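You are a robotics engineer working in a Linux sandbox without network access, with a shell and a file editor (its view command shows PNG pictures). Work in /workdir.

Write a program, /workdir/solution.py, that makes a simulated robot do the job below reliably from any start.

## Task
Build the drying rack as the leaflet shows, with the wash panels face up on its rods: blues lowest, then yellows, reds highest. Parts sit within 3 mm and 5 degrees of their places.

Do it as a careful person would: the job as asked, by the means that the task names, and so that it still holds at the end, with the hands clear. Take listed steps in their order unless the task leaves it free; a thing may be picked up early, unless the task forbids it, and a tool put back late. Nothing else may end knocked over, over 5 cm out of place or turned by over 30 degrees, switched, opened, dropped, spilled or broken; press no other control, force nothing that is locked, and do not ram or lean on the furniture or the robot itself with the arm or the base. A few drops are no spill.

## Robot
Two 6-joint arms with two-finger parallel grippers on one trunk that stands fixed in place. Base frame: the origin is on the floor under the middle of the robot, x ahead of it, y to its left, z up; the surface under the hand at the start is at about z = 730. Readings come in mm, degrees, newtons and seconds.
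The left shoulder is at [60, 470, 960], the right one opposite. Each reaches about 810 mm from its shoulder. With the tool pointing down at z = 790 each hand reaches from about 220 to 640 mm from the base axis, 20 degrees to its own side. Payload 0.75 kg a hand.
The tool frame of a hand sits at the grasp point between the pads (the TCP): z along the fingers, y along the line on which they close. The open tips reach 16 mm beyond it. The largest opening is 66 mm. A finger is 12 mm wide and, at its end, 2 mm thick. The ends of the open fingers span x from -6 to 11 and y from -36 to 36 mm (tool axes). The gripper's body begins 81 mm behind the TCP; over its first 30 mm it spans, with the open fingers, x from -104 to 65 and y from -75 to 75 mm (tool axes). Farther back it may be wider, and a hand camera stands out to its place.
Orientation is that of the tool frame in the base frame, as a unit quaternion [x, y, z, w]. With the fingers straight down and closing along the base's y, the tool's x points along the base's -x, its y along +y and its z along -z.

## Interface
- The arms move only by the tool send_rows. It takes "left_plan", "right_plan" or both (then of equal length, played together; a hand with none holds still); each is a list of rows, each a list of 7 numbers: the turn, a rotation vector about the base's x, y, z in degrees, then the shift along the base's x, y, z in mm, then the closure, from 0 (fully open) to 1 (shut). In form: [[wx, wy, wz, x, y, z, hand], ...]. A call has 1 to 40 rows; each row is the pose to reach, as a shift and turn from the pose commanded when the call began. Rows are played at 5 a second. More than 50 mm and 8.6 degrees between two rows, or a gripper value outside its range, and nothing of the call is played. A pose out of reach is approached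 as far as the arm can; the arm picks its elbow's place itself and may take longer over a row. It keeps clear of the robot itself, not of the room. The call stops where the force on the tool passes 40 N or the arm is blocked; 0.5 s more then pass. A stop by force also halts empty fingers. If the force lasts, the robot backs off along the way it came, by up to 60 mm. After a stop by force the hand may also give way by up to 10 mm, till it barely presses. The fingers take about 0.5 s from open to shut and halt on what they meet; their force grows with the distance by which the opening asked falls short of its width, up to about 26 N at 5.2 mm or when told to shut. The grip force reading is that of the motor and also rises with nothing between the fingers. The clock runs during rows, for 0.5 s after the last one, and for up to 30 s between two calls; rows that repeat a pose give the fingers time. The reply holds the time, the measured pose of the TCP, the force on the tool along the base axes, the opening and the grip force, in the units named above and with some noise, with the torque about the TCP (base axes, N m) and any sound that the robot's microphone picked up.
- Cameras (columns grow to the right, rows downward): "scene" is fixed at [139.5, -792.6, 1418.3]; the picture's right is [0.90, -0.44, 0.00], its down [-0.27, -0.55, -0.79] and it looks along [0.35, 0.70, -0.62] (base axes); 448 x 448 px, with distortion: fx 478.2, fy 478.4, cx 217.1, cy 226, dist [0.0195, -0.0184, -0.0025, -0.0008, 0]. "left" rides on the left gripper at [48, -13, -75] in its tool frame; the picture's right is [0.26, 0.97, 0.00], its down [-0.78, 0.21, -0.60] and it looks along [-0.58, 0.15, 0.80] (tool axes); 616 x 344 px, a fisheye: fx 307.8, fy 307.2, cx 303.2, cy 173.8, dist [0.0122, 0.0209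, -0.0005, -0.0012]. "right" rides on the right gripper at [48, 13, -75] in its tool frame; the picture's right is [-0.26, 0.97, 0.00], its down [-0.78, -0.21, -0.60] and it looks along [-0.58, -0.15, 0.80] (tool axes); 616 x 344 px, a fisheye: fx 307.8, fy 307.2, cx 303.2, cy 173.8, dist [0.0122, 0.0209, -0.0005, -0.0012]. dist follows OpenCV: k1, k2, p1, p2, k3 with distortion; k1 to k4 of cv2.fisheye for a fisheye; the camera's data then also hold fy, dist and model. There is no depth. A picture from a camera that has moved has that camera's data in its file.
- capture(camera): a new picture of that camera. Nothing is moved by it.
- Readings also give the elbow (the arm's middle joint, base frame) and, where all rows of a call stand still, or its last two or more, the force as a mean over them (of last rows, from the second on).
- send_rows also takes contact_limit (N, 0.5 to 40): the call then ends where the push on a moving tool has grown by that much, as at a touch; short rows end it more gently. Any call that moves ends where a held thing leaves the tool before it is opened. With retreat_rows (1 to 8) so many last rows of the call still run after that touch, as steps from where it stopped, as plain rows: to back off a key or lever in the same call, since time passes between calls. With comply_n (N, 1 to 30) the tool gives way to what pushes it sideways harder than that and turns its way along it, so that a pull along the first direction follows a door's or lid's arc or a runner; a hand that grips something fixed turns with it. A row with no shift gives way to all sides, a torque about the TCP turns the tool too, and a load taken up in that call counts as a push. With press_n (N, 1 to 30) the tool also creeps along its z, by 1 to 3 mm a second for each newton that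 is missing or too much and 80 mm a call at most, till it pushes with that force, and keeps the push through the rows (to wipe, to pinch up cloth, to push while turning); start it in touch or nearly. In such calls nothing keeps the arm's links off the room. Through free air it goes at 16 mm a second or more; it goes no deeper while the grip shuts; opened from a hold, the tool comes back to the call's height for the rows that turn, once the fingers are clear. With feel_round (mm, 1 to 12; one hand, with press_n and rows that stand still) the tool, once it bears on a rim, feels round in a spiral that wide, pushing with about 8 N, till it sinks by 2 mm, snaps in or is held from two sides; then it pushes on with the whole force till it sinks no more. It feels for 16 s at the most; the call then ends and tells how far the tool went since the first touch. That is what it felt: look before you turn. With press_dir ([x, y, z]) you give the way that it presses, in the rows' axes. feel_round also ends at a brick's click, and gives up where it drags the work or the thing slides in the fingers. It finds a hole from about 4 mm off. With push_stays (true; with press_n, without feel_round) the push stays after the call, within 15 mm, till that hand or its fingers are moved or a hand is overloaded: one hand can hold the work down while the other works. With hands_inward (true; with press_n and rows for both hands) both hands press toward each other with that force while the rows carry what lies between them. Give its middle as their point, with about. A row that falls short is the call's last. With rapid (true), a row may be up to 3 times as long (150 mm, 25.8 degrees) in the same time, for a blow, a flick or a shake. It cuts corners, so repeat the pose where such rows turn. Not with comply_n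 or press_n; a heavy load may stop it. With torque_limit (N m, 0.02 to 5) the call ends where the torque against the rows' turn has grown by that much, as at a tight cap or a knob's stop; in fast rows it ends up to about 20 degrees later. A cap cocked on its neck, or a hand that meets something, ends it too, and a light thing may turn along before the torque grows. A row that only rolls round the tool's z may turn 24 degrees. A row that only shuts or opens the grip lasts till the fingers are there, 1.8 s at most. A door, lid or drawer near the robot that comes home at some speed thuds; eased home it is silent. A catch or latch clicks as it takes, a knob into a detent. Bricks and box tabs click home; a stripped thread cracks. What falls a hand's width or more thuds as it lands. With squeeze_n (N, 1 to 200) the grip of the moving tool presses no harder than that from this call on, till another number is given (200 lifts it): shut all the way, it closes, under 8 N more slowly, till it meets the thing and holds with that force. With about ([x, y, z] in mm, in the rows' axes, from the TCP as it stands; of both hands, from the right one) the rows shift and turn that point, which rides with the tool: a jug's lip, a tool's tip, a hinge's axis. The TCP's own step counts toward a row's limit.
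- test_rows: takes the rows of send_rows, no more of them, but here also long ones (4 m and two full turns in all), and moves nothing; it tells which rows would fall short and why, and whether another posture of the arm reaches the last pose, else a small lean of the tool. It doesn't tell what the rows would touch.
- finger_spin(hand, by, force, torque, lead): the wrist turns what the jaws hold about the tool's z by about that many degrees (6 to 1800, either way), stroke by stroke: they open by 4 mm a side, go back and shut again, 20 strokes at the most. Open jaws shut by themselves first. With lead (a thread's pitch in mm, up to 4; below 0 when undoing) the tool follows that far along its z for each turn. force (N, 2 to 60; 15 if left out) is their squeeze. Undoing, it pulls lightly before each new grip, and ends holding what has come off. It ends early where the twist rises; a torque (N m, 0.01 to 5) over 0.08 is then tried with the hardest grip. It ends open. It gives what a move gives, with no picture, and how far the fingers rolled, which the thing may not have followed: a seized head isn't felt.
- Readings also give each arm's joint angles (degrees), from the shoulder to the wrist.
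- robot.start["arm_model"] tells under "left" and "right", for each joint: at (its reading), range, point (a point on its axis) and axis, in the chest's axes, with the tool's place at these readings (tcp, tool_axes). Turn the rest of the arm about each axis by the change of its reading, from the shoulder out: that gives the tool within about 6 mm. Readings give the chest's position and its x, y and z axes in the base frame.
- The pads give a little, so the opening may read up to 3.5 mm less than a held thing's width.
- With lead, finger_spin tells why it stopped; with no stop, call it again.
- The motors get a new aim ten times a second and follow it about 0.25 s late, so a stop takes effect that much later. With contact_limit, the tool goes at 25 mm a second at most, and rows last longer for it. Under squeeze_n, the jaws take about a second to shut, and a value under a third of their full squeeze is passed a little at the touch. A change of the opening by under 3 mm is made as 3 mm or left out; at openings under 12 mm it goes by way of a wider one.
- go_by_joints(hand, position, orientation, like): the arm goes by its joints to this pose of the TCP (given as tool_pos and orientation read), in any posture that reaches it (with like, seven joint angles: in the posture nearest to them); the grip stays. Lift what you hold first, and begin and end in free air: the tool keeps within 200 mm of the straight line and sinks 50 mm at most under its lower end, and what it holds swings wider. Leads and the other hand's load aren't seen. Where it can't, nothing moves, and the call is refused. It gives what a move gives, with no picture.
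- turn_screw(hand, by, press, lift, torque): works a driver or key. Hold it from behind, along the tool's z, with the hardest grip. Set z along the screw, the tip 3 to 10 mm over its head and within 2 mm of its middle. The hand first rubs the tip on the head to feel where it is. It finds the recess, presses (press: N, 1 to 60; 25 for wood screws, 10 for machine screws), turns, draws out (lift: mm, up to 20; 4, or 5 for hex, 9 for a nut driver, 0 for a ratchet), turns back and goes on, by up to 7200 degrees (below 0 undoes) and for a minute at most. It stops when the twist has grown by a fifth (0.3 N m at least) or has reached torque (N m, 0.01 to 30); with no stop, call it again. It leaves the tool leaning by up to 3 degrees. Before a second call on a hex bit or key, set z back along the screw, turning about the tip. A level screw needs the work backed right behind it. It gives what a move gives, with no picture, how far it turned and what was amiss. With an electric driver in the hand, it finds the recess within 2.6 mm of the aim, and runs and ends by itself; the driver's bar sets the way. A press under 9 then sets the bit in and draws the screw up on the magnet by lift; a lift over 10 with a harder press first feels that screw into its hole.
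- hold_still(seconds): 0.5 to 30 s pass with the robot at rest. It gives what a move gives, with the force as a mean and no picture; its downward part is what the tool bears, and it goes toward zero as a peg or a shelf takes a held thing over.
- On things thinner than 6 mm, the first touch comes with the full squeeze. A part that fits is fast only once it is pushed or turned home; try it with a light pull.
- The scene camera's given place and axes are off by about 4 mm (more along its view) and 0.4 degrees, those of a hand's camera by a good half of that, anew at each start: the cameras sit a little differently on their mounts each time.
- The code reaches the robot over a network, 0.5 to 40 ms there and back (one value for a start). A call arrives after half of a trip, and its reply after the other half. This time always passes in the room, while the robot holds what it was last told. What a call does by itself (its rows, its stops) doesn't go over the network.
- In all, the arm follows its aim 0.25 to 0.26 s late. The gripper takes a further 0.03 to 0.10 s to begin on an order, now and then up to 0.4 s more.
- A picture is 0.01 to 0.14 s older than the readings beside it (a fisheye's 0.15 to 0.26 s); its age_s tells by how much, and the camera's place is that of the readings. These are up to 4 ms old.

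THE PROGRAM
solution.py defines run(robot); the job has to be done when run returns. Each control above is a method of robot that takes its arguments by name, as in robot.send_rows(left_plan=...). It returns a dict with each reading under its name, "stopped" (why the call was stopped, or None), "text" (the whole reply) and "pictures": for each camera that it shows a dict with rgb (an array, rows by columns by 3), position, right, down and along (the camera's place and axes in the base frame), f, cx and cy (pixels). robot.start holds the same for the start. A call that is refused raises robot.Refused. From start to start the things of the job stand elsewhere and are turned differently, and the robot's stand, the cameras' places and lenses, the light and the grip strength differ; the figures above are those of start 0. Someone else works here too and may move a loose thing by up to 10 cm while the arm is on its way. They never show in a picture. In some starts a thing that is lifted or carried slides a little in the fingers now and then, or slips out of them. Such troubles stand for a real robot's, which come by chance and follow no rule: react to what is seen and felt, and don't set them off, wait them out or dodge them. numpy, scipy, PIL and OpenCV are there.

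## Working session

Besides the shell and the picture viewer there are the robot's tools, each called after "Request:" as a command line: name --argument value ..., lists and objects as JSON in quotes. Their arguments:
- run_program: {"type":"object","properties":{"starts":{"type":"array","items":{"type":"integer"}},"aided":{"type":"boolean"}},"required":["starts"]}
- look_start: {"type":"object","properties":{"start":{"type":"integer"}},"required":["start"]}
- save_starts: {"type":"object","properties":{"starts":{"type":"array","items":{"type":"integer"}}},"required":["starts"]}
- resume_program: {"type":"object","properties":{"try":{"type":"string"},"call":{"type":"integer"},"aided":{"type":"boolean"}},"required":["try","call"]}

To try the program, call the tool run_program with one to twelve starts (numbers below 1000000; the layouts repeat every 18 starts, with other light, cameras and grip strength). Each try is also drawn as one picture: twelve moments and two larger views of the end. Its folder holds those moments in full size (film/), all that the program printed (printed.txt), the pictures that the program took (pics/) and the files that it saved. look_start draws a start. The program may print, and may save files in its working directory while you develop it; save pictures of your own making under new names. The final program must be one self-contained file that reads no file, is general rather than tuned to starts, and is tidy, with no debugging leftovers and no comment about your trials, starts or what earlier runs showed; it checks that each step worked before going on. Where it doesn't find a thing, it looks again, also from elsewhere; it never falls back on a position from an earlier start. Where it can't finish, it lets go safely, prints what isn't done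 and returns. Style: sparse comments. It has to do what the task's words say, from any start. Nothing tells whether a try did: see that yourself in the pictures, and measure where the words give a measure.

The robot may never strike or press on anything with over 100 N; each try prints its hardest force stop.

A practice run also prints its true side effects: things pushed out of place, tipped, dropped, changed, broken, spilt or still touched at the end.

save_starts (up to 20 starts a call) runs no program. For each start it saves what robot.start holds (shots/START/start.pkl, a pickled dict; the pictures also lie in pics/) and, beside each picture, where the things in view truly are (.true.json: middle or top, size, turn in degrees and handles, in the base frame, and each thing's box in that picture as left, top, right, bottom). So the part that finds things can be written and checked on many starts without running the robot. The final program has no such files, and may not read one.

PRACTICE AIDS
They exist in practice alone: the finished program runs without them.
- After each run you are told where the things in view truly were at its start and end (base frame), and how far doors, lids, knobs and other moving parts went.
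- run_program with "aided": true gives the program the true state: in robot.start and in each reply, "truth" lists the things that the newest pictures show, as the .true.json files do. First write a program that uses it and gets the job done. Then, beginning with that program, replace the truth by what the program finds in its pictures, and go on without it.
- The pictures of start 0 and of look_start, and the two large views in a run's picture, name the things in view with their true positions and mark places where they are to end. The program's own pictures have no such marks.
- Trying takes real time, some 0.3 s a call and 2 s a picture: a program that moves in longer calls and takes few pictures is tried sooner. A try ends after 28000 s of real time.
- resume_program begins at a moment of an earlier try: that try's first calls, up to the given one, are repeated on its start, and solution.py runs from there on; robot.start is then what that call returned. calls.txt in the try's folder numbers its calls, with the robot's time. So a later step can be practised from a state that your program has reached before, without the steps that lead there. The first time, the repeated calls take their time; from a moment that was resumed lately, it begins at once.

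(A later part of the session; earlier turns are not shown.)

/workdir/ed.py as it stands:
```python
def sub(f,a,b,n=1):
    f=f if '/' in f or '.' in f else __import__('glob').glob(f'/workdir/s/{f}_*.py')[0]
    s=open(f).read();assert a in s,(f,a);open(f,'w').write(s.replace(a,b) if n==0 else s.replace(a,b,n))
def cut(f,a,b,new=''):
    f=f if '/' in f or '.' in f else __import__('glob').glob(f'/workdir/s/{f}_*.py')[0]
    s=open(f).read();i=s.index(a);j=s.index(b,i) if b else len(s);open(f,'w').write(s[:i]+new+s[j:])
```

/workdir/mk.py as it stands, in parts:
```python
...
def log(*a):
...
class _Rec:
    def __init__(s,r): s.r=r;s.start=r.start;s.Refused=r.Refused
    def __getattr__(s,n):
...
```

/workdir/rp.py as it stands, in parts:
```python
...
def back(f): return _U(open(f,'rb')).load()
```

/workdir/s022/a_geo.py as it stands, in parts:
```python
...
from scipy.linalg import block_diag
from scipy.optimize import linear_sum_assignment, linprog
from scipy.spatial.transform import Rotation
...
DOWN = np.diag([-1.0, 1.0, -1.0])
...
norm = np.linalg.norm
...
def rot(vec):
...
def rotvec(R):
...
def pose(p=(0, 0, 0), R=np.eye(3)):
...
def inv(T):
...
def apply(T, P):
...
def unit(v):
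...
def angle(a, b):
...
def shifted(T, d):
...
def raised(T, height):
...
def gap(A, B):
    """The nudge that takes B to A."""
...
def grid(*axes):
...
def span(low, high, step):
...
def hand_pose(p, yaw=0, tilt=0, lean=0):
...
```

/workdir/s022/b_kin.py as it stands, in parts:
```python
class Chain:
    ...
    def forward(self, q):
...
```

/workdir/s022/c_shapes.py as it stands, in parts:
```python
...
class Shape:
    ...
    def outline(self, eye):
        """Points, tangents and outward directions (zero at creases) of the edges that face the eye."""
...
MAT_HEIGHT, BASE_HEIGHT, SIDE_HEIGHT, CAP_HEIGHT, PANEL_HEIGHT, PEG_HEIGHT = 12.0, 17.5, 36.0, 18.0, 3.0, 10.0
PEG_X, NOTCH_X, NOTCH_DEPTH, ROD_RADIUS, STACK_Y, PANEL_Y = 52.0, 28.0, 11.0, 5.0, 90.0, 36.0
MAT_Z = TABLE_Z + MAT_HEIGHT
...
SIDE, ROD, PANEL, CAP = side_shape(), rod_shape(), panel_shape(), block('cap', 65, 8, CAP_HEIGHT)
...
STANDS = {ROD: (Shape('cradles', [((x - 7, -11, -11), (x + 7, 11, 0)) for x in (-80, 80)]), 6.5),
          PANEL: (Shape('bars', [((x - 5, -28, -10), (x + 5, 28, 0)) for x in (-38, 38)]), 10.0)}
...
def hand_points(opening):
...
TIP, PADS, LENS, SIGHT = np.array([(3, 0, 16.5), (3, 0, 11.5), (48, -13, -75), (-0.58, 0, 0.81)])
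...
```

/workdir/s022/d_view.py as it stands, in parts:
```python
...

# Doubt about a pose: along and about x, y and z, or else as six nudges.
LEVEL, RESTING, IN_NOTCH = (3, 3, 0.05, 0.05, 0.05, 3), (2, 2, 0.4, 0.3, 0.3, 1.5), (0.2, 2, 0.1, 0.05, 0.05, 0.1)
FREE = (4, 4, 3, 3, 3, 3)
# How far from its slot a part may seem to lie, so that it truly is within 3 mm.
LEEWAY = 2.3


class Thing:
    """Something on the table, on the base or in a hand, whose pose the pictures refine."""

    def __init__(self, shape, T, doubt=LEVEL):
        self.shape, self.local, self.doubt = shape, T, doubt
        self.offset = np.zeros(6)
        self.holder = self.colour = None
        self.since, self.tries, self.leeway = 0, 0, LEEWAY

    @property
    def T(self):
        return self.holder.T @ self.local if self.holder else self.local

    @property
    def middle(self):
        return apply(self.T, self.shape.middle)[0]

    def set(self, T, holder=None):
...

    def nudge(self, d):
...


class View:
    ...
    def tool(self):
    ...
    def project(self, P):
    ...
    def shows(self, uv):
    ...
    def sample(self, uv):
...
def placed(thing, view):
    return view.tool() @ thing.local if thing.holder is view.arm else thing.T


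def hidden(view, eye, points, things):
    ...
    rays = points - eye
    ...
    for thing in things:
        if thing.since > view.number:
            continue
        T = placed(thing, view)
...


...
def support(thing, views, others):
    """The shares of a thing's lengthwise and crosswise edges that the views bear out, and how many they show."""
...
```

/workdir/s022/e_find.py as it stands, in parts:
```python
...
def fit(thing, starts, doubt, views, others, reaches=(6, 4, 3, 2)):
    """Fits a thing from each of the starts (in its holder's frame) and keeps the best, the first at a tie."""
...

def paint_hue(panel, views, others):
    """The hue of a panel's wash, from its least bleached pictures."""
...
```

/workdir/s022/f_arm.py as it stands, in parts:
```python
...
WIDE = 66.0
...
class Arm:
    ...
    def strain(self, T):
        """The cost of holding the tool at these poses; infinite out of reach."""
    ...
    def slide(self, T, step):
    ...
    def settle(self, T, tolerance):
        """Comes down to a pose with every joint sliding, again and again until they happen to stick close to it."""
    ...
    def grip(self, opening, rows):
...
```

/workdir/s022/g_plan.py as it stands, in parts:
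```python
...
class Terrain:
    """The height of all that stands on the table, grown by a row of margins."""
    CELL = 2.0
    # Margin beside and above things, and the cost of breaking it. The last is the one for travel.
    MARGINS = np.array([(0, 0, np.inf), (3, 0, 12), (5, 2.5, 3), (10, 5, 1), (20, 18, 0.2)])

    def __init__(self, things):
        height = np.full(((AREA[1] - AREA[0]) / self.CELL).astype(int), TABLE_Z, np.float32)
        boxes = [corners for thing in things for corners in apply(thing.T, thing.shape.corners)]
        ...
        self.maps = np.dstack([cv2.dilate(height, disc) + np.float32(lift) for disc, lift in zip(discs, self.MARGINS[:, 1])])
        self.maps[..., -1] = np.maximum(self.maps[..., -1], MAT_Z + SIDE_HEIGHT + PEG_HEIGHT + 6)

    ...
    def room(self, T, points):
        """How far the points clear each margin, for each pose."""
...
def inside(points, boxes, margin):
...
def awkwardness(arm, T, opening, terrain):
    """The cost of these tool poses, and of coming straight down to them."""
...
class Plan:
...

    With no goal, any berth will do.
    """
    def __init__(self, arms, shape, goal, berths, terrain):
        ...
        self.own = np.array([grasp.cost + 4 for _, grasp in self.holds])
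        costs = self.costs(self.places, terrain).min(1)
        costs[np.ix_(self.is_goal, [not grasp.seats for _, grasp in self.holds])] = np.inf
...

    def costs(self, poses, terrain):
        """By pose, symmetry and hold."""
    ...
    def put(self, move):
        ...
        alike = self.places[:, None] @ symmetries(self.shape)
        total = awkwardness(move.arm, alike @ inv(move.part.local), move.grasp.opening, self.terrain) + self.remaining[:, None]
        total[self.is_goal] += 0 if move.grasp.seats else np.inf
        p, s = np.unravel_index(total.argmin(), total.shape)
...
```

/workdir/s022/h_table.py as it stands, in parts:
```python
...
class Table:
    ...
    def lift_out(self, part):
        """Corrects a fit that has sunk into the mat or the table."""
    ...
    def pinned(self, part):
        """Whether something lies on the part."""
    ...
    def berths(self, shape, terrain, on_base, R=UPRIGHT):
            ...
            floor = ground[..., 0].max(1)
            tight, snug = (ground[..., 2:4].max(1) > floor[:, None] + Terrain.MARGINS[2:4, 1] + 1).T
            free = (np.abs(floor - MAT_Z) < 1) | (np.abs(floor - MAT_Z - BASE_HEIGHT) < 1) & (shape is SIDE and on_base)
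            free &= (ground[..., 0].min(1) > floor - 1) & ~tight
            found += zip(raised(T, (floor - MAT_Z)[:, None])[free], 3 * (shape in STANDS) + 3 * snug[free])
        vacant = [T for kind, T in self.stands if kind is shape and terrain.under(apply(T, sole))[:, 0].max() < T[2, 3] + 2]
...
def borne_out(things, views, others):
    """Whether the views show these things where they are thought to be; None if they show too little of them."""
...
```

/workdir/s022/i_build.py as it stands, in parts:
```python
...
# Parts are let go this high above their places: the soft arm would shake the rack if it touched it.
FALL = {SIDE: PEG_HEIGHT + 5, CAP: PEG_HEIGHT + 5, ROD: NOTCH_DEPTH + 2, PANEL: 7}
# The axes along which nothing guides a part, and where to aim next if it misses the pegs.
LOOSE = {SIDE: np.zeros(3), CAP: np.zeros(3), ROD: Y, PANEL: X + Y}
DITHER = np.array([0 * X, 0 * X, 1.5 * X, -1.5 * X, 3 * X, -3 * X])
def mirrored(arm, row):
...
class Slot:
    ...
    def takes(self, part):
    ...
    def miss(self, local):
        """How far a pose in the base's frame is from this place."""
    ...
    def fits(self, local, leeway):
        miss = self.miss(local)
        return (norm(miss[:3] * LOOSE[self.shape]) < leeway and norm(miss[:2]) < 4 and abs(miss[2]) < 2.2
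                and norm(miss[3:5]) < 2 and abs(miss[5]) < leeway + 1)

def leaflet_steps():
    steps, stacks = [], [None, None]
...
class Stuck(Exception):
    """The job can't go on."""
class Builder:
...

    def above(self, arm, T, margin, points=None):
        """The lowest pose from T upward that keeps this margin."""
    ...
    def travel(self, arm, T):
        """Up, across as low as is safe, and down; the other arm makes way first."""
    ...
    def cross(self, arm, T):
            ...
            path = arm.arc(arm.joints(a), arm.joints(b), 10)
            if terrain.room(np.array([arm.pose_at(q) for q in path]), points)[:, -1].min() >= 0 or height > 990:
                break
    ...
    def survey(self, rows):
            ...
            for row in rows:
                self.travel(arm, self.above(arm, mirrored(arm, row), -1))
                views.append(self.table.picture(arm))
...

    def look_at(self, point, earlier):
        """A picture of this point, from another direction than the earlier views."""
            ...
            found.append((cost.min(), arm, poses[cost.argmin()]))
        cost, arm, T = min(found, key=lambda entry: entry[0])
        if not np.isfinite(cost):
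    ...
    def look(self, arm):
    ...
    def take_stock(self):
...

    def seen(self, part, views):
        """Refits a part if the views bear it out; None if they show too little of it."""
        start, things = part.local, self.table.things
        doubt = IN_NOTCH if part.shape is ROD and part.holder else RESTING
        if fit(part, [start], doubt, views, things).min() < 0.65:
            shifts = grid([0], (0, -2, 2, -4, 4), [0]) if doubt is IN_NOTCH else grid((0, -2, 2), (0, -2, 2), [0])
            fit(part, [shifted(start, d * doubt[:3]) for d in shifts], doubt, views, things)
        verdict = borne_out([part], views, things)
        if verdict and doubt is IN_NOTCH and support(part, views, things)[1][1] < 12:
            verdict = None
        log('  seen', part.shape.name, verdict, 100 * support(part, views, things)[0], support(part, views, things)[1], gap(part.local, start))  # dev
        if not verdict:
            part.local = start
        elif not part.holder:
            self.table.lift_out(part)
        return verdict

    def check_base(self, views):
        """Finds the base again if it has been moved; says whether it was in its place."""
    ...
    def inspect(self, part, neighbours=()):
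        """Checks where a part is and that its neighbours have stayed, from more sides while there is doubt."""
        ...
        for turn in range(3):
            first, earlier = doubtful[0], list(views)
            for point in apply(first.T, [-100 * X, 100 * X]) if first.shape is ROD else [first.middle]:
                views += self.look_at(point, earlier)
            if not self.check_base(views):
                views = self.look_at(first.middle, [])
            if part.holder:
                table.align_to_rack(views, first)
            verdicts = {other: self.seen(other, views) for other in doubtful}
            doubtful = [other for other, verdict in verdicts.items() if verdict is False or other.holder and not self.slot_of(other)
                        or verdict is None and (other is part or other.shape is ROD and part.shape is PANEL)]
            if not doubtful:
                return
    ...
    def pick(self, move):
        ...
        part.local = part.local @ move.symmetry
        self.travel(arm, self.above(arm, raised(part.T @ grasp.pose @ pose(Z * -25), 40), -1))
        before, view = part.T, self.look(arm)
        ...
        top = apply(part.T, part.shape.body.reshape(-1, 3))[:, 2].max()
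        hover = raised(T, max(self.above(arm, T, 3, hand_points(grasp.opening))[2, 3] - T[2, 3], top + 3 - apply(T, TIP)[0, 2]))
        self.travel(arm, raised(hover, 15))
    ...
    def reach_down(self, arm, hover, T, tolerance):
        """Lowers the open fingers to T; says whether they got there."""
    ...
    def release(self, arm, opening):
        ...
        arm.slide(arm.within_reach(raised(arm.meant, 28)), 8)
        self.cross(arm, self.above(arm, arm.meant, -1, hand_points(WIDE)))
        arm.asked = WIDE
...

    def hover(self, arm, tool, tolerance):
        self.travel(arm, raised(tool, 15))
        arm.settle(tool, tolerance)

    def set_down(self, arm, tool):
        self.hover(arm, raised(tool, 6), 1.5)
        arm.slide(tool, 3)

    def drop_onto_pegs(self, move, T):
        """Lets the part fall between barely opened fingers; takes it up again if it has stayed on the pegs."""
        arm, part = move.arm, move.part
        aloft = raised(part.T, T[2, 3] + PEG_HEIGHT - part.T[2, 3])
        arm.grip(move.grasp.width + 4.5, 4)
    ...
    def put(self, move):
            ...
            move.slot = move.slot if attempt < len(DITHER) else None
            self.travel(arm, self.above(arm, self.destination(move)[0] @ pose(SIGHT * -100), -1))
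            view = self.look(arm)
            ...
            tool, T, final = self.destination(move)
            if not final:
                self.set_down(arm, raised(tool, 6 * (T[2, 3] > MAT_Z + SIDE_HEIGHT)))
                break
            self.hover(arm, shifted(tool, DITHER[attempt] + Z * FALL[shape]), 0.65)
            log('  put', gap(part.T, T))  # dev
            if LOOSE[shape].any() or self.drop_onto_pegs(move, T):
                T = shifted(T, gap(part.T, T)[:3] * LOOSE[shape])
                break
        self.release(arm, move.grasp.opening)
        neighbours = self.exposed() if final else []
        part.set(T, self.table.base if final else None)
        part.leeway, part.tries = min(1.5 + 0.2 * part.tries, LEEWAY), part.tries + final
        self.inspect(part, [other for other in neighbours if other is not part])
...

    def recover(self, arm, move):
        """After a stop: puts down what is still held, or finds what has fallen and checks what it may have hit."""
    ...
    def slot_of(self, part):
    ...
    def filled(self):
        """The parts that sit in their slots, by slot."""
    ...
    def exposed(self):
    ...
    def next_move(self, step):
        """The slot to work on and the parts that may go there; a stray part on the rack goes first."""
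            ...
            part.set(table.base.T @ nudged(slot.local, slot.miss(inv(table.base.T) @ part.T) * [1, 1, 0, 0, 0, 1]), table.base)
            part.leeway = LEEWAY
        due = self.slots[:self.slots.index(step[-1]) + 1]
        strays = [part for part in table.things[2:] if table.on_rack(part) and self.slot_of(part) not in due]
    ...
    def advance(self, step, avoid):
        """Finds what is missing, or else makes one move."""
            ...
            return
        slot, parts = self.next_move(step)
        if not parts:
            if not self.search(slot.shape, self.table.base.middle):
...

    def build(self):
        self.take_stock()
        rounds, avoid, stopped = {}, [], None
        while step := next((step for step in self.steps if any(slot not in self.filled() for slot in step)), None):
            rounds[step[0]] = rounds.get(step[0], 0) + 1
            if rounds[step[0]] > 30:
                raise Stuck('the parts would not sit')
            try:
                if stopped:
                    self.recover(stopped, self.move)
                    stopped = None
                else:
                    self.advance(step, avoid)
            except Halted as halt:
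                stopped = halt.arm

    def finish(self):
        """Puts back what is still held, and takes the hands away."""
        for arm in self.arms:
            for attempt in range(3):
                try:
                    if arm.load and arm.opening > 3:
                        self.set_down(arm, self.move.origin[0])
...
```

```bash
cd /workdir
cat > e6.py <<'E'
from ed import *
# ---- pictures
cut('d','# Doubt about a pose','class Thing','''# Doubt about a pose: along and about x, y and z, or else as six nudges.
LEVEL, RESTING, IN_NOTCH = (3, 3, 0.05, 0.05, 0.05, 3), (2, 2, 0.4, 0.3, 0.3, 1.5), (0.3, 0.01, 0.1, 0.05, 0.05, 0.1)
FREE = (4, 4, 3, 3, 3, 3)
# How far from its slot a part may seem to lie, so that it truly is within 3 mm.
LEEWAY = {SIDE: 2.5, CAP: 2.5, PANEL: 2.5, ROD: 2.1}


''')
sub('d','self.since, self.tries, self.leeway = 0, 0, LEEWAY','self.since, self.tries, self.leeway = 0, 0, LEEWAY.get(shape)')
sub('d','    return view.tool() @ thing.local if thing.holder is view.arm else thing.T','    return view.tool() @ thing.local if view and thing.holder is view.arm else thing.T')
sub('d','        if thing.since > view.number:\n            continue','        if view and thing.since > view.number:\n            continue')
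sub('e','def paint_hue','''def rod_offset(T, views, others):
    """How far a rod lies along its axis from T, by where its gleam ends; None if no view shows an end squarely."""
    shifts, total, weights = span(-12, 12, 0.25), 0, 0
    for view, end in itertools.product(views, (-1, 1)):
        camera = view.camera()
        eye = apply(inv(T), camera[:3, 3])[0] - end * ROD.high[0] * X
        spokes = rot(X * span(-70, 70, 10)[:, None]) @ unit(eye * [0, 1, 1])
        points = apply(T, end * (ROD.high[0] + shifts)[:, None, None] * X + 4.8 * spokes)
        uv = view.project(apply(inv(camera), points))
        shown = view.shows(uv) & ~hidden(view, camera[:3, 3], points.reshape(-1, 3), others).reshape(len(shifts), -1)
        stripes = shown[np.abs(shifts + 1) < 5].all(0)
        if stripes.sum() > 10 and 78 < angle(eye, end * X) < 125 and norm(eye) < 290:
            strip = view.sample(uv)[:, stripes]
            strip -= strip.mean(1, keepdims=True)
            gleam = strip[np.abs(shifts + 5) < 1].mean(0)
            likeness = (strip * gleam).mean((1, 2)) / ((gleam ** 2).mean() + 15 ** 2)
            fading = np.clip(np.pad(likeness[:-6] - likeness[6:], 3), 0, 0.6) * (shifts > -5)
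            total, weights = total + fading[::end], weights + likeness[np.abs(shifts + 5) < 1].mean()
    return shifts[gaussian_filter1d(total, 4).argmax()] if weights > 0.6 else None


def paint_hue''')
sub('a','from scipy.optimize','from scipy.ndimage import gaussian_filter1d\nfrom scipy.optimize')
# ---- planning
cut('g','    # Margin beside and above','    def __init__','''    # Margin beside and above things, and the cost of breaking it.
    MARGINS = np.array([(0, 0, np.inf), (3, 0, 12), (5, 2.5, 3), (10, 5, 1), (16, 5, 0.5), (20, 18, 0.2)])
    TOUCH, SWAY, TRAVEL = 0, 4, 5

''')
sub('g','self.maps[..., -1] = np.maximum(self.maps[..., -1], MAT_Z','self.maps[..., self.TRAVEL] = np.maximum(self.maps[..., self.TRAVEL], MAT_Z')
cut('g','        costs = self.costs(self.places, terrain)','    def costs','''        # A panel may fall the last few millimetres onto the mat, where the finger tips have no room.
        self.drops = 8.0 * ((self.places[:, 2:3, 3:] < MAT_Z + 1) & (shape is PANEL))
        picks = self.costs(self.places, terrain).min(1)
        puts = self.costs(raised(self.places, self.drops[:, 0]), terrain).min(1) if self.drops.any() else picks.copy()
        puts[np.ix_(self.is_goal, [not grasp.seats for _, grasp in self.holds])] = np.inf
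        self.remaining = np.where(self.is_goal | (goal is None), penalties, np.inf)
        for _ in range(4):
            ways = puts + self.remaining[:, None]
            self.onward, self.direct = ways.min(0), self.is_goal[ways.argmin(0)]
            self.remaining = np.minimum(self.remaining, (picks + self.own + self.onward).min(1) + penalties)

''')
cut('g','        total = awkwardness(move.arm, alike @','        total[self.is_goal]','''        # The planned grasp stands in where the part has shifted in the fingers and just misses every place.
        actual, planned = (awkwardness(move.arm, raised(alike @ grasp, self.drops), move.grasp.opening, self.terrain)
                           for grasp in (inv(move.part.local), move.grasp.pose))
        total = np.minimum(actual, planned + 15) + self.remaining[:, None]
''')
sub('h','''            tight, snug = (ground[..., 2:4].max(1) > floor[:, None] + Terrain.MARGINS[2:4, 1] + 1).T''','''            tight, snug, close = (ground[..., 2:5].max(1) > floor[:, None] + Terrain.MARGINS[2:5, 1] + 1).T''')
sub('h','3 * (shape in STANDS) + 3 * snug[free])','3 * (shape in STANDS) + (3 * snug + close)[free])')
# ---- the job
sub('i','FALL = {SIDE: PEG_HEIGHT + 5, CAP: PEG_HEIGHT + 5, ROD: NOTCH_DEPTH + 2, PANEL: 7}','FALL = {SIDE: PEG_HEIGHT + 4.5, CAP: PEG_HEIGHT + 4.5, ROD: NOTCH_DEPTH + 2, PANEL: 4.5}')
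cut('i','        return (norm(miss[:3] * LOOSE','def leaflet_steps','''        loose = miss[:3] * LOOSE[self.shape]
        return norm(loose) < leeway and norm(miss[:2] - loose[:2]) < 4 and abs(miss[2]) < 2.2 and norm(miss[3:5]) < 2 and abs(miss[5]) < 3.5


''')
sub('i','def above(self, arm, T, margin, points=None):','def above(self, arm, T, margin=Terrain.TRAVEL, points=None):')
sub('i','points)[:, -1].min() >= 0','points)[:, Terrain.TRAVEL].min() >= 0')
sub('i','mirrored(arm, row), -1))','mirrored(arm, row)))')
sub('i','pose(Z * -25), 40), -1))','pose(Z * -25), 40)))')
sub('i','pose(SIGHT * -100), -1))','pose(SIGHT * -100)))')
sub('i','self.above(arm, arm.meant, -1, hand_points(WIDE))','self.above(arm, arm.meant, points=hand_points(WIDE))')
sub('i','self.above(arm, T, 3, hand_points(grasp.opening))','self.above(arm, T, Terrain.SWAY, hand_points(grasp.opening))')
cut('i','    def look_at(','        cost, arm, T = min(found','''    def look_at(self, point, earlier, square_to=None):
        """A picture of this point, from another direction than the earlier views, and square to an axis if one is given."""
        terrain, found = self.table.terrain(), []
        seen_from = np.array([view.camera()[:3, 3] - point for view in earlier] or [-Z])
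        screens = [thing for thing in self.table.things if thing.holder not in self.arms
                   and not inside(apply(inv(thing.T), point), thing.shape.body, 3).any()]
        for arm in [arm for arm in self.arms if arm.load] or self.arms:
            lens = LENS * [1, arm.side, 1]
            poses = np.array([hand_pose(point, yaw, tilt) @ pose(unit(lens) * far - lens)
                              for yaw, tilt, far in grid(range(-120, 121, 15), range(-28, 15, 7), (160, 190, 240, 290))])
            cost = arm.strain(poses) + np.where(terrain.room(poses, self.outline(arm))[:, Terrain.TRAVEL] < 0, np.inf, 0)
            eyes = apply(poses, lens)[:, 0] - point
            cost += np.maximum(norm(eyes, axis=1), 190 if square_to is None else 0) / 25 + angle(eyes, Z) / 15
            cost += np.maximum(0, 40 - angle(eyes[:, None], seen_from).min(1)) / 3 + norm(poses[:, :3, 3] - arm.T[:3, 3], axis=1) / 200
            cost += 4 * sum(hidden(None, point + X * dx, eyes + point, screens) for dx in (-4, 0, 4))
            cost += 0 if square_to is None else np.abs(angle(eyes, square_to) - 90) / 2
            found.append((cost.min(), arm, poses[cost.argmin()]))
''')
cut('i','    def seen(','    def check_base','''    def seen(self, part, views):
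        """Refits a part if the views bear it out; None if they show too little of it."""
        start, things, offset = part.local, self.table.things, 0
        if part.shape is ROD and part.holder:
            centred = shifted(start, -Y * start[1, 3])
            offset = rod_offset(part.holder.T @ centred, views, [thing for thing in things if thing is not part])
            fit(part, [start if offset is None else centred @ pose(X * offset)], IN_NOTCH, views, things)
        elif fit(part, [start], RESTING, views, things).min() < 0.65:
            fit(part, [shifted(start, d) for d in grid((0, -4, 4), (0, -4, 4), [0])], RESTING, views, things)
        verdict = borne_out([part], views, things) and (None if offset is None else True)
        log('  seen', part.shape.name, verdict, 100 * support(part, views, things)[0], support(part, views, things)[1], gap(part.local, start), part.local[:3, 3])  # dev
        if not verdict:
            part.local = start
        elif not part.holder:
            self.table.lift_out(part)
        return verdict

''')
cut('i','            first, earlier = doubtful[0]','            if not self.check_base','''            first, earlier = doubtful[0], list(views)
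            if first.shape is ROD:
                for point in apply(first.T, [-103 * X, 103 * X]):
                    views += self.look_at(point, earlier, first.T[:3, 0])
            else:
                views += self.look_at(first.middle, earlier)
''')
sub('i','other.shape is ROD and part.shape is PANEL)]','other.shape is ROD and part.shape in (PANEL, ROD))]')
sub('i','''            doubtful = [other for other, verdict in verdicts.items() if verdict is False or other.holder and not self.slot_of(other)
''','''            doubtful = [other for other, verdict in verdicts.items()
                        if verdict is False or other.holder and not self.slot_of(other) and turn == 0
''')
cut('i','    def hover(','    def drop_onto_pegs','''    def hover(self, arm, tool, tolerance):
        """Settles at a pose, after a trial a little higher up; says whether the hand came close to it."""
        self.travel(arm, raised(tool, 20))
        arm.settle(raised(tool, 5), 4)
        arm.settle(tool, tolerance)
        return norm(gap(tool, arm.T)[:3]) < 3

    def set_down(self, arm, tool):
        self.hover(arm, self.above(arm, tool, Terrain.SWAY), 1.5)
        arm.slide(self.above(arm, tool, Terrain.TOUCH, hand_points(round(arm.opening) + 8)), 5)

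''')
cut('i','            if not final:\n','        self.release(arm, move.grasp.opening)\n        neighbours','''            if not final:
                self.set_down(arm, raised(tool, FALL[PANEL] * (T[2, 3] > MAT_Z + SIDE_HEIGHT)))
                break
            # A panel runs on a little the way that tilted fingers point.
            lead = 1.2 * tool[:3, 2] / tool[2, 2] * (X + Y) if shape is PANEL else DITHER[attempt] * (shape is not ROD)
            if not self.hover(arm, shifted(tool, lead + Z * FALL[shape]), 0.65):
                continue
            log('  put', gap(part.T, T))  # dev
            if LOOSE[shape].any() or self.drop_onto_pegs(move, T):
                T = shifted(T, (gap(part.T, T)[:3] - lead) * LOOSE[shape])
                break
''')
sub('i','part.leeway, part.tries = min(1.5 + 0.2 * part.tries, LEEWAY), part.tries + final','part.leeway, part.tries = LEEWAY[shape] - max(0, 0.5 - 0.2 * part.tries), part.tries + final')
sub('i','            part.leeway = LEEWAY\n','            part.leeway = max(part.leeway, LEEWAY[part.shape])\n')
sub('i','    def recover(','''    def push_rod(self, rod, slot):
        """Slides a rod back along its notches with the back of an opening finger; says whether a hand can get there."""
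        base, narrow = self.table.base, 14
        rod.set(base.T @ shifted(slot.local, Y * slot.miss(inv(base.T) @ rod.T)[1]), base)
        end, rod.tries = np.sign(rod.local[1, 3]), rod.tries + 1
        tips = TIP - end * np.outer([2, 2 + WIDE / 2], Y)
        target = base.T @ pose(slot.local[:3, 3] + end * ROD.high[0] * Y)
        poses = np.array([target @ pose(R=rot(-Y * tilt) @ rot(-X * end * lean) @ DOWN) @ pose(Z * 1.5 - [0.15, 0.85] @ tips)
                          for tilt, lean in grid(span(-10, 50, 10), span(26, 46, 5))])
        costs = np.array([awkwardness(arm, poses, 46, self.table.terrain(rod)) for arm in self.arms])
        log('push', str(slot), rod.local[1, 3], costs.min(), costs.argmin())  # dev
        if not np.isfinite(costs.min()) or rod.tries > 6:
            rod.leeway = 2.7
            return False
        arm, T = self.arms[costs.min(1).argmin()], poses[costs.min(0).argmin()]
        hover, arm.asked = self.above(arm, T, Terrain.SWAY, hand_points(narrow)), narrow
        self.travel(arm, self.above(arm, hover, points=hand_points(WIDE)))
        if self.reach_down(arm, hover, T, 1):
            self.look(arm)
            shut, wide = end * apply(inv(base.T) @ arm.T, tips)[:, 1] - ROD.high[0]
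            arm.grip(WIDE * shut / (shut - wide), 6)
            log('  pushed', arm.asked, arm.opening, gap(arm.T, T))  # dev
            rod.local = slot.local
        self.release(arm, narrow)
        self.inspect(rod, [part for part in self.exposed() if part.shape in (ROD, PANEL)])
        log('  rod at', rod.local[1, 3])  # dev
        return True

    def recover(''')
sub('i','''        slot, parts = self.next_move(step)
''','''        for rod, slot in itertools.product(self.table.parts(ROD), self.slots):
            slid = slot.takes(rod) and slot not in self.filled() and slot.fits(inv(self.table.base.T) @ rod.T, 12)
            if slid and (self.push_rod(rod, slot) or slot in self.filled()):
                return
        slot, parts = self.next_move(step)
''')
cut('i','    def build(','    def finish','''    def build(self):
        self.take_stock()
        rounds, avoid, stopped, unchecked = {}, [], None, [step for step in self.steps if step[0].shape is ROD]
        while (step := next((step for step in self.steps if not self.filled().keys() >= set(step)), None)) or unchecked:
            current = (step or unchecked[0])[0]
            rounds[current] = rounds.get(current, 0) + 1
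            if rounds[current] > 30:
                raise Stuck('the parts would not sit')
            try:
                if stopped:
                    self.recover(stopped, self.move)
                    stopped = None
                elif step:
                    self.advance(step, avoid)
                else:
                    # The rods slide easily, so they are measured once more at the end.
                    near, far = (self.filled()[slot] for slot in unchecked.pop(0))
                    self.inspect(near, [far])
            except Halted as halt:
                stopped = halt.arm

''')
E
python e6.py && export OMP_NUM_THREADS=1 && python mk.py dev && cat t10.py | head -40; cat x5.py | head -30
```

```text
1749 lines
exec(open('off.py').read())
# planner dry run on the surveyed starts
def dry(B):
    out=[]
    try:
        while step:=next((s for s in B.steps if any(x not in B.filled() for x in s)),None):
            slot,parts=B.next_move(step);m=B.choose(slot,parts,[]) or B.make_room(parts,[]);arm,part,grasp=m.arm,m.part,m.grasp
            part.local=part.local@m.symmetry;m.origin=part.T@grasp.pose,part.T
            part.holder,part.local,arm.load=arm,inv(grasp.pose),part
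            tool,T,final=B.destination(m);arm.load=None;part.set(T)
            g=gap(grasp.pose,pose(R=DOWN));out.append('%s%s%s%s'%(arm.name[0].upper(),part.shape.name[0],'%d/%d'%(g[0],-g[4]) if grasp.seats else 'T' if grasp.width==45 else 'F','' if final else '*'))
            if len(out)>36: break
    except Stuck as e: out.append(repr(e))
    return out
if __name__=='__main__' and 'lib' not in sys.argv:
  for r in [int(a) for a in sys.argv[1:]] or RUNS:
    tb,views,truth=restore(r);B=Builder(tb.arms[0].robot);B.arms=tb.arms;B.table=tb;QUIET=True;t0=time.time()
    out=dry(B);print(r,len(out),'%.0fs'%(time.time()-t0),*out)
# x5.py RUN from to: solution.py that repeats recorded calls and logs truth
import sys,pickle,json
st,rec=pickle.load(open('runs/%s/rec.pkl'%sys.argv[1],'rb'));a,b=int(sys.argv[2]),int(sys.argv[3])
calls=[(i+1,n,k) for i,(n,k,o) in enumerate(rec) if a<=i<b and n!='capture']
open('solution.py','w').write('CALLS='+json.dumps(calls,default=float)+'''
import pickle
def run(robot):
    out=[]
    def note(i):
        o=robot.capture(camera='scene');out.append((i,o.get('truth')))
    note(0)
    for i,n,k in CALLS:
        getattr(robot,n)(**k);note(i)
    for j in range(3):
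        robot.hold_still(seconds=30);note(-1)
    pickle.dump(out,open('truth.pkl','wb'))
''')
```

```bash
cd /workdir && cat > e7.py <<'E'
from ed import *
sub('i','''        verdict = borne_out([part], views, things) and (None if offset is None else True)
''','''        verdict = True if part.shape is ROD and part.holder and self.table.pinned(part) else borne_out([part], views, things)
        verdict = None if verdict and offset is None else verdict
''')
sub('i','''                    near, far = (self.filled()[slot] for slot in unchecked.pop(0))
                    self.inspect(near, [far])''','''                    first, *others = [self.filled()[slot] for slot in unchecked.pop(0)]
                    self.inspect(first, others)''')
sub('g','''        self.remaining = np.where(self.is_goal | (goal is None), penalties, np.inf)
''','''        self.remaining = penalties + picks.min(1) if goal is None else np.where(self.is_goal, 0, np.inf)
''')
sub('g','With no goal, any berth will do.','With no goal, any berth will do from which the part can be taken again.')
E
python e7.py; export OMP_NUM_THREADS=1
cat > t54.py <<'E'
# smoke test of push / final check with an echoing robot
exec(open('rp.py').read())
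B,V=back('st/views_%s.pkl'%sys.argv[1])
class Echo:
    def send_rows(s,**k):
        (n,rows),=k.items();a=[a for a in B.arms if a.name==n[:-5]][0];T=a.chain.forward(a.goal)
        return {a.name+'_orientation':Rotation.from_matrix(T[:3,:3]).as_quat(),a.name+'_tool_pos':T[:3,3],a.name+'_opening':66*(1-rows[-1][6]),'stopped':None}
for a in B.arms: a.robot=Echo()
def look(arm):
    v=V[-1][0];c=arm.T@pose(LENS*[1,arm.side,1]);print('   eye',arm.name,apply(inv(B.table.base.T),c[:3,3])[0]);return v
B.look=look;B.check_base=lambda v:True;B.table.align_to_rack=lambda *a:0
F=B.filled();print(len(F))
B.inspect=lambda *a:0
QUIET=False
_l=log
def log(*a):
    if 'settle' not in a[0] and 'down' not in a[0]: _l(*a)
for slot in B.slots:
    if slot.shape is ROD:
        for dy in (3,-3):
            rod=F[slot];rod.tries=0;rod.local=shifted(slot.local,Y*dy);B.push_rod(rod,slot)
        t0=time.time()
        for p in apply(rod.T,[-103*X,103*X]): B.look_at(p,[],rod.T[:3,0])
        print('%.1fs'%(time.time()-t0))
E
python t54.py 022_start44 | grep -v "^   eye.*XX" | head -32; python t10.py 0 19 38 161
```

```text
20
push the far rod, 48 mm up 3.0 13.5 10
   eye left [-29.1 160.8 112. ]
  pushed 54.6 54.6 [-0. -0.  0. -0.  0.  0.]
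  rod at 0.0
push the far rod, 48 mm up -3.0 4.3 45
   eye right [ -29.1 -160.8  112. ]
  pushed 54.6 54.6 [-0.  0. -0.  0.  0. -0.]
  rod at 0.0
   eye right [-159.6 -114.3  268.3]
   eye left [-159.9  105.5  268.3]
0.3s
push the near rod, 48 mm up 3.0 13.2 5
   eye left [-73.  160.8 120.9]
  pushed 54.6 54.6 [-0.  0.  0. -0.  0.  0.]
  rod at 0.0
push the near rod, 48 mm up -3.0 13.2 40
   eye right [ -73.  -160.8  120.9]
  pushed 54.6 54.6 [-0. -0. -0.  0.  0. -0.]
  rod at 0.0
   eye right [-167.  -115.1  176.5]
   eye left [-164.1   72.4  176.5]
0.3s
push the far rod, 84 mm up 3.0 13.6 10
   eye left [-29.1 160.8 148. ]
  pushed 54.6 54.6 [ 0. -0. -0. -0.  0.  0.]
  rod at 0.0
push the far rod, 84 mm up -3.0 2.3 45
   eye right [ -29.1 -160.8  148. ]
  pushed 54.6 54.6 [ 0.  0. -0.  0.  0. -0.]
  rod at 0.0
   eye right [-127.3 -112.3  266.3]
0 25 62s Ls-14/21 Ls-14/21* Rs1/12 Rr0/12 Rr0/12 Rp-14/21 Rp0/12 Ls-14/21 Ls-11/0* Rs1/12 Lr31/-21 Lr-24/12 Rp3/0* Rp-14/21 Rp0/12 Ls-12/12 LsT* Rs1/12 Lr31/-21 Lr-24/12 Rp3/0* Rp-16/32 Rp0/12 Lc-39/12 Rc-39/12
19 27 68s Ls-46/32 LsT* Rs-15/32 Rr-25/21 Rr0/12 Rp-53/42 Rp-16/32 Ls-46/32 Ls0/21* Rs-14/21 Lr0/21* Rr-25/21 Lr-27/32 Rp3/0* Rp-53/42 Rp-16/32 Ls-16/42 LsT* Rs-14/21 Lr0/21* Rr-25/21 Lr-27/32 Rp-13/12* Rp-53/42 Rp-16/32 Lc-24/42 Rc-39/12
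38 26 70s Ls-12/12 Ls0/21* Rs-15/32 Lr0/12 Lr0/12 Rp-18/42* Lp-16/32 Rp-18/42 Ls-12/12 Ls3/0* Rs-14/21 Lr-24/12 Lr0/12 Rp-18/42* Lp-16/32 Rp-18/42 Ls-12/12 LsT* Rs-15/32 Lr6/-21 Lr0/12 Rp-53/42* Lp-2/32 Rp-53/42 Lc-39/12 Rc-22/32
161 24 62s Ls1/12 Ls-12/12* Rs0/21 Lr0/12 Lr0/12 Rp-18/42 Rp-14/21 Ls1/12 Ls3/0* Rs-12/12 Lr-24/12 Lr0/12 Rp3/0* Rp-18/42 Rp-14/21 Ls-12/12 Ls1/12* Rs-12/12 Lr-24/12 Lr0/12 Rp-18/42 Rp-14/21 Lc-39/12 Rc-39/12
```

```bash
cd /workdir && cat > e8.py <<'E'
from ed import *
sub('i','awkwardness(arm, poses, 46,','awkwardness(arm, poses, 40,')
sub('i','grid(range(-120, 121, 15), range(-28, 15, 7), (160, 190, 240, 290))','grid(yaws, range(-28, 22, 7), (160, 190, 240, 290))')
sub('i','        terrain, found = self.table.terrain(), []\n        seen_from','        terrain, found, yaws = self.table.terrain(), [], range(-120, 121, 30) if square_to is None else range(-48, 49, 6)\n        seen_from')
sub('i','np.abs(angle(eyes, square_to) - 90) / 2','np.abs(angle(eyes, square_to) - 88) / 1.5')
sub('i','''                for point in apply(first.T, [-103 * X, 103 * X]):
                    views += self.look_at(point, earlier, first.T[:3, 0])''','''                for outward in (-first.T[:3, 0], first.T[:3, 0]):
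                    views += self.look_at(first.middle + outward * 103, earlier, outward)''')
E
python e8.py; export OMP_NUM_THREADS=1; sed -i 's/for p in apply(rod.T,\[-103\*X,103\*X\]): B.look_at(p,\[\],rod.T\[:3,0\])/for o in (-rod.T[:3,0],rod.T[:3,0]): B.look_at(rod.middle+103*o,[],o)/' t54.py;  python t54.py 022_start44 | grep -E "^push|eye" | awk '{printf "%s |", $0} NR%6==0{print ""}' | sed 's/  */ /g'
python mk.py dev '
_h=Builder.hover;_k=[0]
def _hov(self,arm,tool,tol):
    if arm.load and arm.load.shape is ROD and tol<1: _k[0]+=1; tool=shifted(tool,Y*[3,-3,-4.5,4.5,-2.5,2.5][_k[0]%6])
    return _h(self,arm,tool,tol)
Builder.hover=_hov
'; rm -rf s023; cp -r s s023
```

```text
push the far rod, 48 mm up 3.0 4.5 10 | eye left [-29.1 160.8 112. ] |push the far rod, 48 mm up -3.0 2.9 46 | eye right [ -28.2 -167. 107. ] | eye right [-119.6 -152.2 230.3] | eye left [-165.2 124.6 188.2] |
push the near rod, 48 mm up 3.0 4.2 5 | eye left [-73. 160.8 120.9] |push the near rod, 48 mm up -3.0 4.2 40 | eye right [ -73. -160.8 120.9] | eye right [-163.4 -136.7 176.5] | eye left [-149.4 123.8 192.2] |
push the far rod, 84 mm up 3.0 4.6 10 | eye left [-29.1 160.8 148. ] |push the far rod, 84 mm up -3.0 2.3 45 | eye right [ -29.1 -160.8 148. ] | eye right [-123.9 -136.5 266.3] | eye left [-147.5 119.3 246.4] |
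push the near rod, 84 mm up 3.0 2.2 5 | eye left [-73. 160.8 156.9] |push the near rod, 84 mm up -3.0 4.2 40 | eye right [ -73. -160.8 156.9] | eye right [-125.4 -142.7 241.7] | eye left [-149.4 123.8 228.2] |
push the far rod, 120 mm up 3.0 2.3 15 | eye left [-39.4 160.8 173.1] |push the far rod, 120 mm up -3.0 1.9 45 | eye right [ -29.1 -160.8 184. ] | eye right [-107.4 -136.7 248.5] | eye left [-110.9 115.9 248.5] |
push the near rod, 120 mm up 3.0 1.7 5 | eye left [-73. 160.8 192.9] |push the near rod, 120 mm up -3.0 1.7 40 | eye right [ -73. -160.8 192.9] | eye right [-106.1 -144.8 252.8] | eye left [-149.4 123.8 264.2] |
1756 lines
```

```bash
cd /workdir && export OMP_NUM_THREADS=1; cat > t55.py <<'E'
exec(open('t54.py').read().split('for slot in B.slots')[0])
rod=F[B.steps[7][0]];o=-rod.T[:3,0];point=rod.middle+103*o;print(o,rod.local[:3,3],apply(inv(B.table.base.T),point))
arm=B.arms[1];lens=LENS*[1,-1,1]
G=grid(range(0,49,6),[-7],[160]);poses=np.array([hand_pose(point,y,t)@pose(unit(lens)*f-lens) for y,t,f in G]);eyes=apply(poses,lens)[:,0]-point
screens=[t for t in B.table.things if not inside(apply(inv(t.T),point),t.shape.body,3).any()]
print(angle(eyes,o));print(arm.strain(poses));print(B.table.terrain().room(poses,B.outline(arm))[:,-1]);print([hidden(None,point+X*dx,eyes+point,screens)*1 for dx in (-4,0,4)])
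print(rotvec(B.table.base.T[:3,:3]))
E
python t55.py 022_start44; tail -4 t54.py
```

```text
20
[-0. -1.  0.] [ 27.6   1.7 119.5] [[  27.5 -101.3  119.5]]
[97.7 96.5 95.3 94.2 93.  91.8 90.7 89.6 88.5]
[inf inf inf inf inf inf inf inf inf]
[19.6  3.9  3.9  3.9  3.9  3.9  3.9  3.9  3.9]
[array([1, 1, 0, 0, 0, 0, 0, 0, 0]), array([1, 1, 0, 0, 0, 0, 0, 0, 0]), array([1, 1, 0, 0, 0, 0, 0, 0, 0])]
[-0.   0.1 -1.3]
            rod=F[slot];rod.tries=0;rod.local=shifted(slot.local,Y*dy);B.push_rod(rod,slot)
        t0=time.time()
        for o in (-rod.T[:3,0],rod.T[:3,0]): B.look_at(rod.middle+103*o,[],o)
        print('%.1fs'%(time.time()-t0))
```

```bash
cd /workdir && export OMP_NUM_THREADS=1; cat >> t55.py <<'E'
print(G[[0,-1]],eyes[[0,-1]],lens)
E
python t55.py 022_start44 | tail -3; grep -n "def look_at" -A 20 s/i_build.py | sed -n 3,16p | cut -c1-170
```

```text
[[  0.  -7. 160.]
 [ 48.  -7. 160.]] [[-68.5  23.1 142.8]
 [-66.1  -2.5 142.8]] [ 48.  13. -75.]
115-        terrain, found, yaws = self.table.terrain(), [], range(-120, 121, 30) if square_to is None else range(-48, 49, 6)
116-        seen_from = np.array([view.camera()[:3, 3] - point for view in earlier] or [-Z])
117-        screens = [thing for thing in self.table.things if thing.holder not in self.arms
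118-                   and not inside(apply(inv(thing.T), point), thing.shape.body, 3).any()]
119-        for arm in [arm for arm in self.arms if arm.load] or self.arms:
120-            lens = LENS * [1, arm.side, 1]
121-            poses = np.array([hand_pose(point, yaw, tilt) @ pose(unit(lens) * far - lens)
122-                              for yaw, tilt, far in grid(yaws, range(-28, 22, 7), (160, 190, 240, 290))])
123-            cost = arm.strain(poses) + np.where(terrain.room(poses, self.outline(arm))[:, Terrain.TRAVEL] < 0, np.inf, 0)
124-            eyes = apply(poses, lens)[:, 0] - point
125-            cost += np.maximum(norm(eyes, axis=1), 190 if square_to is None else 0) / 25 + angle(eyes, Z) / 15
126-            cost += np.maximum(0, 40 - angle(eyes[:, None], seen_from).min(1)) / 3 + norm(poses[:, :3, 3] - arm.T[:3, 3], axis=1) / 200
127-            cost += 4 * sum(hidden(None, point + X * dx, eyes + point, screens) for dx in (-4, 0, 4))
128-            cost += 0 if square_to is None else np.abs(angle(eyes, square_to) - 88) / 1.5
```

```bash
cd /workdir && export OMP_NUM_THREADS=1; python - <<'E'
from ed import *
sub('i','apply(poses, lens)[:, 0]','apply(poses, [lens])[:, 0]')
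E
python t54.py 022_start44 | grep -E "^push|eye" | awk '{printf "%s |", $0} NR%6==0{print ""}' | sed 's/  */ /g' | cut -d'|' -f5,6
python mk.py dev '
_h=Builder.hover;_k=[0]
def _hov(self,arm,tool,tol):
    if arm.load and arm.load.shape is ROD and tol<1: _k[0]+=1; tool=shifted(tool,Y*[3,-3,-4.5,4.5,-2.5,2.5][_k[0]%6])
    return _h(self,arm,tool,tol)
Builder.hover=_hov
'; rm -rf s023; cp -r s s023
```

```text
 eye right [-166.2 -113.4 188.2] | eye left [-159.5 115.3 268.4] 
 eye right [-167.4 -107.8 176.5] | eye left [-150.9 111.1 192.2] 
 eye right [-148.1 -109.1 246.4] | eye left [-127.2 113.2 266.3] 
 eye right [-167.4 -107.8 212.5] | eye left [-150.9 111.1 228.2] 
 eye right [-111.4 -107.8 248.5] | eye left [-110.9 115.9 248.5] 
 eye right [-116.3 -109.5 252.8] | eye left [-150.9 111.1 264.2] 
1756 lines
```

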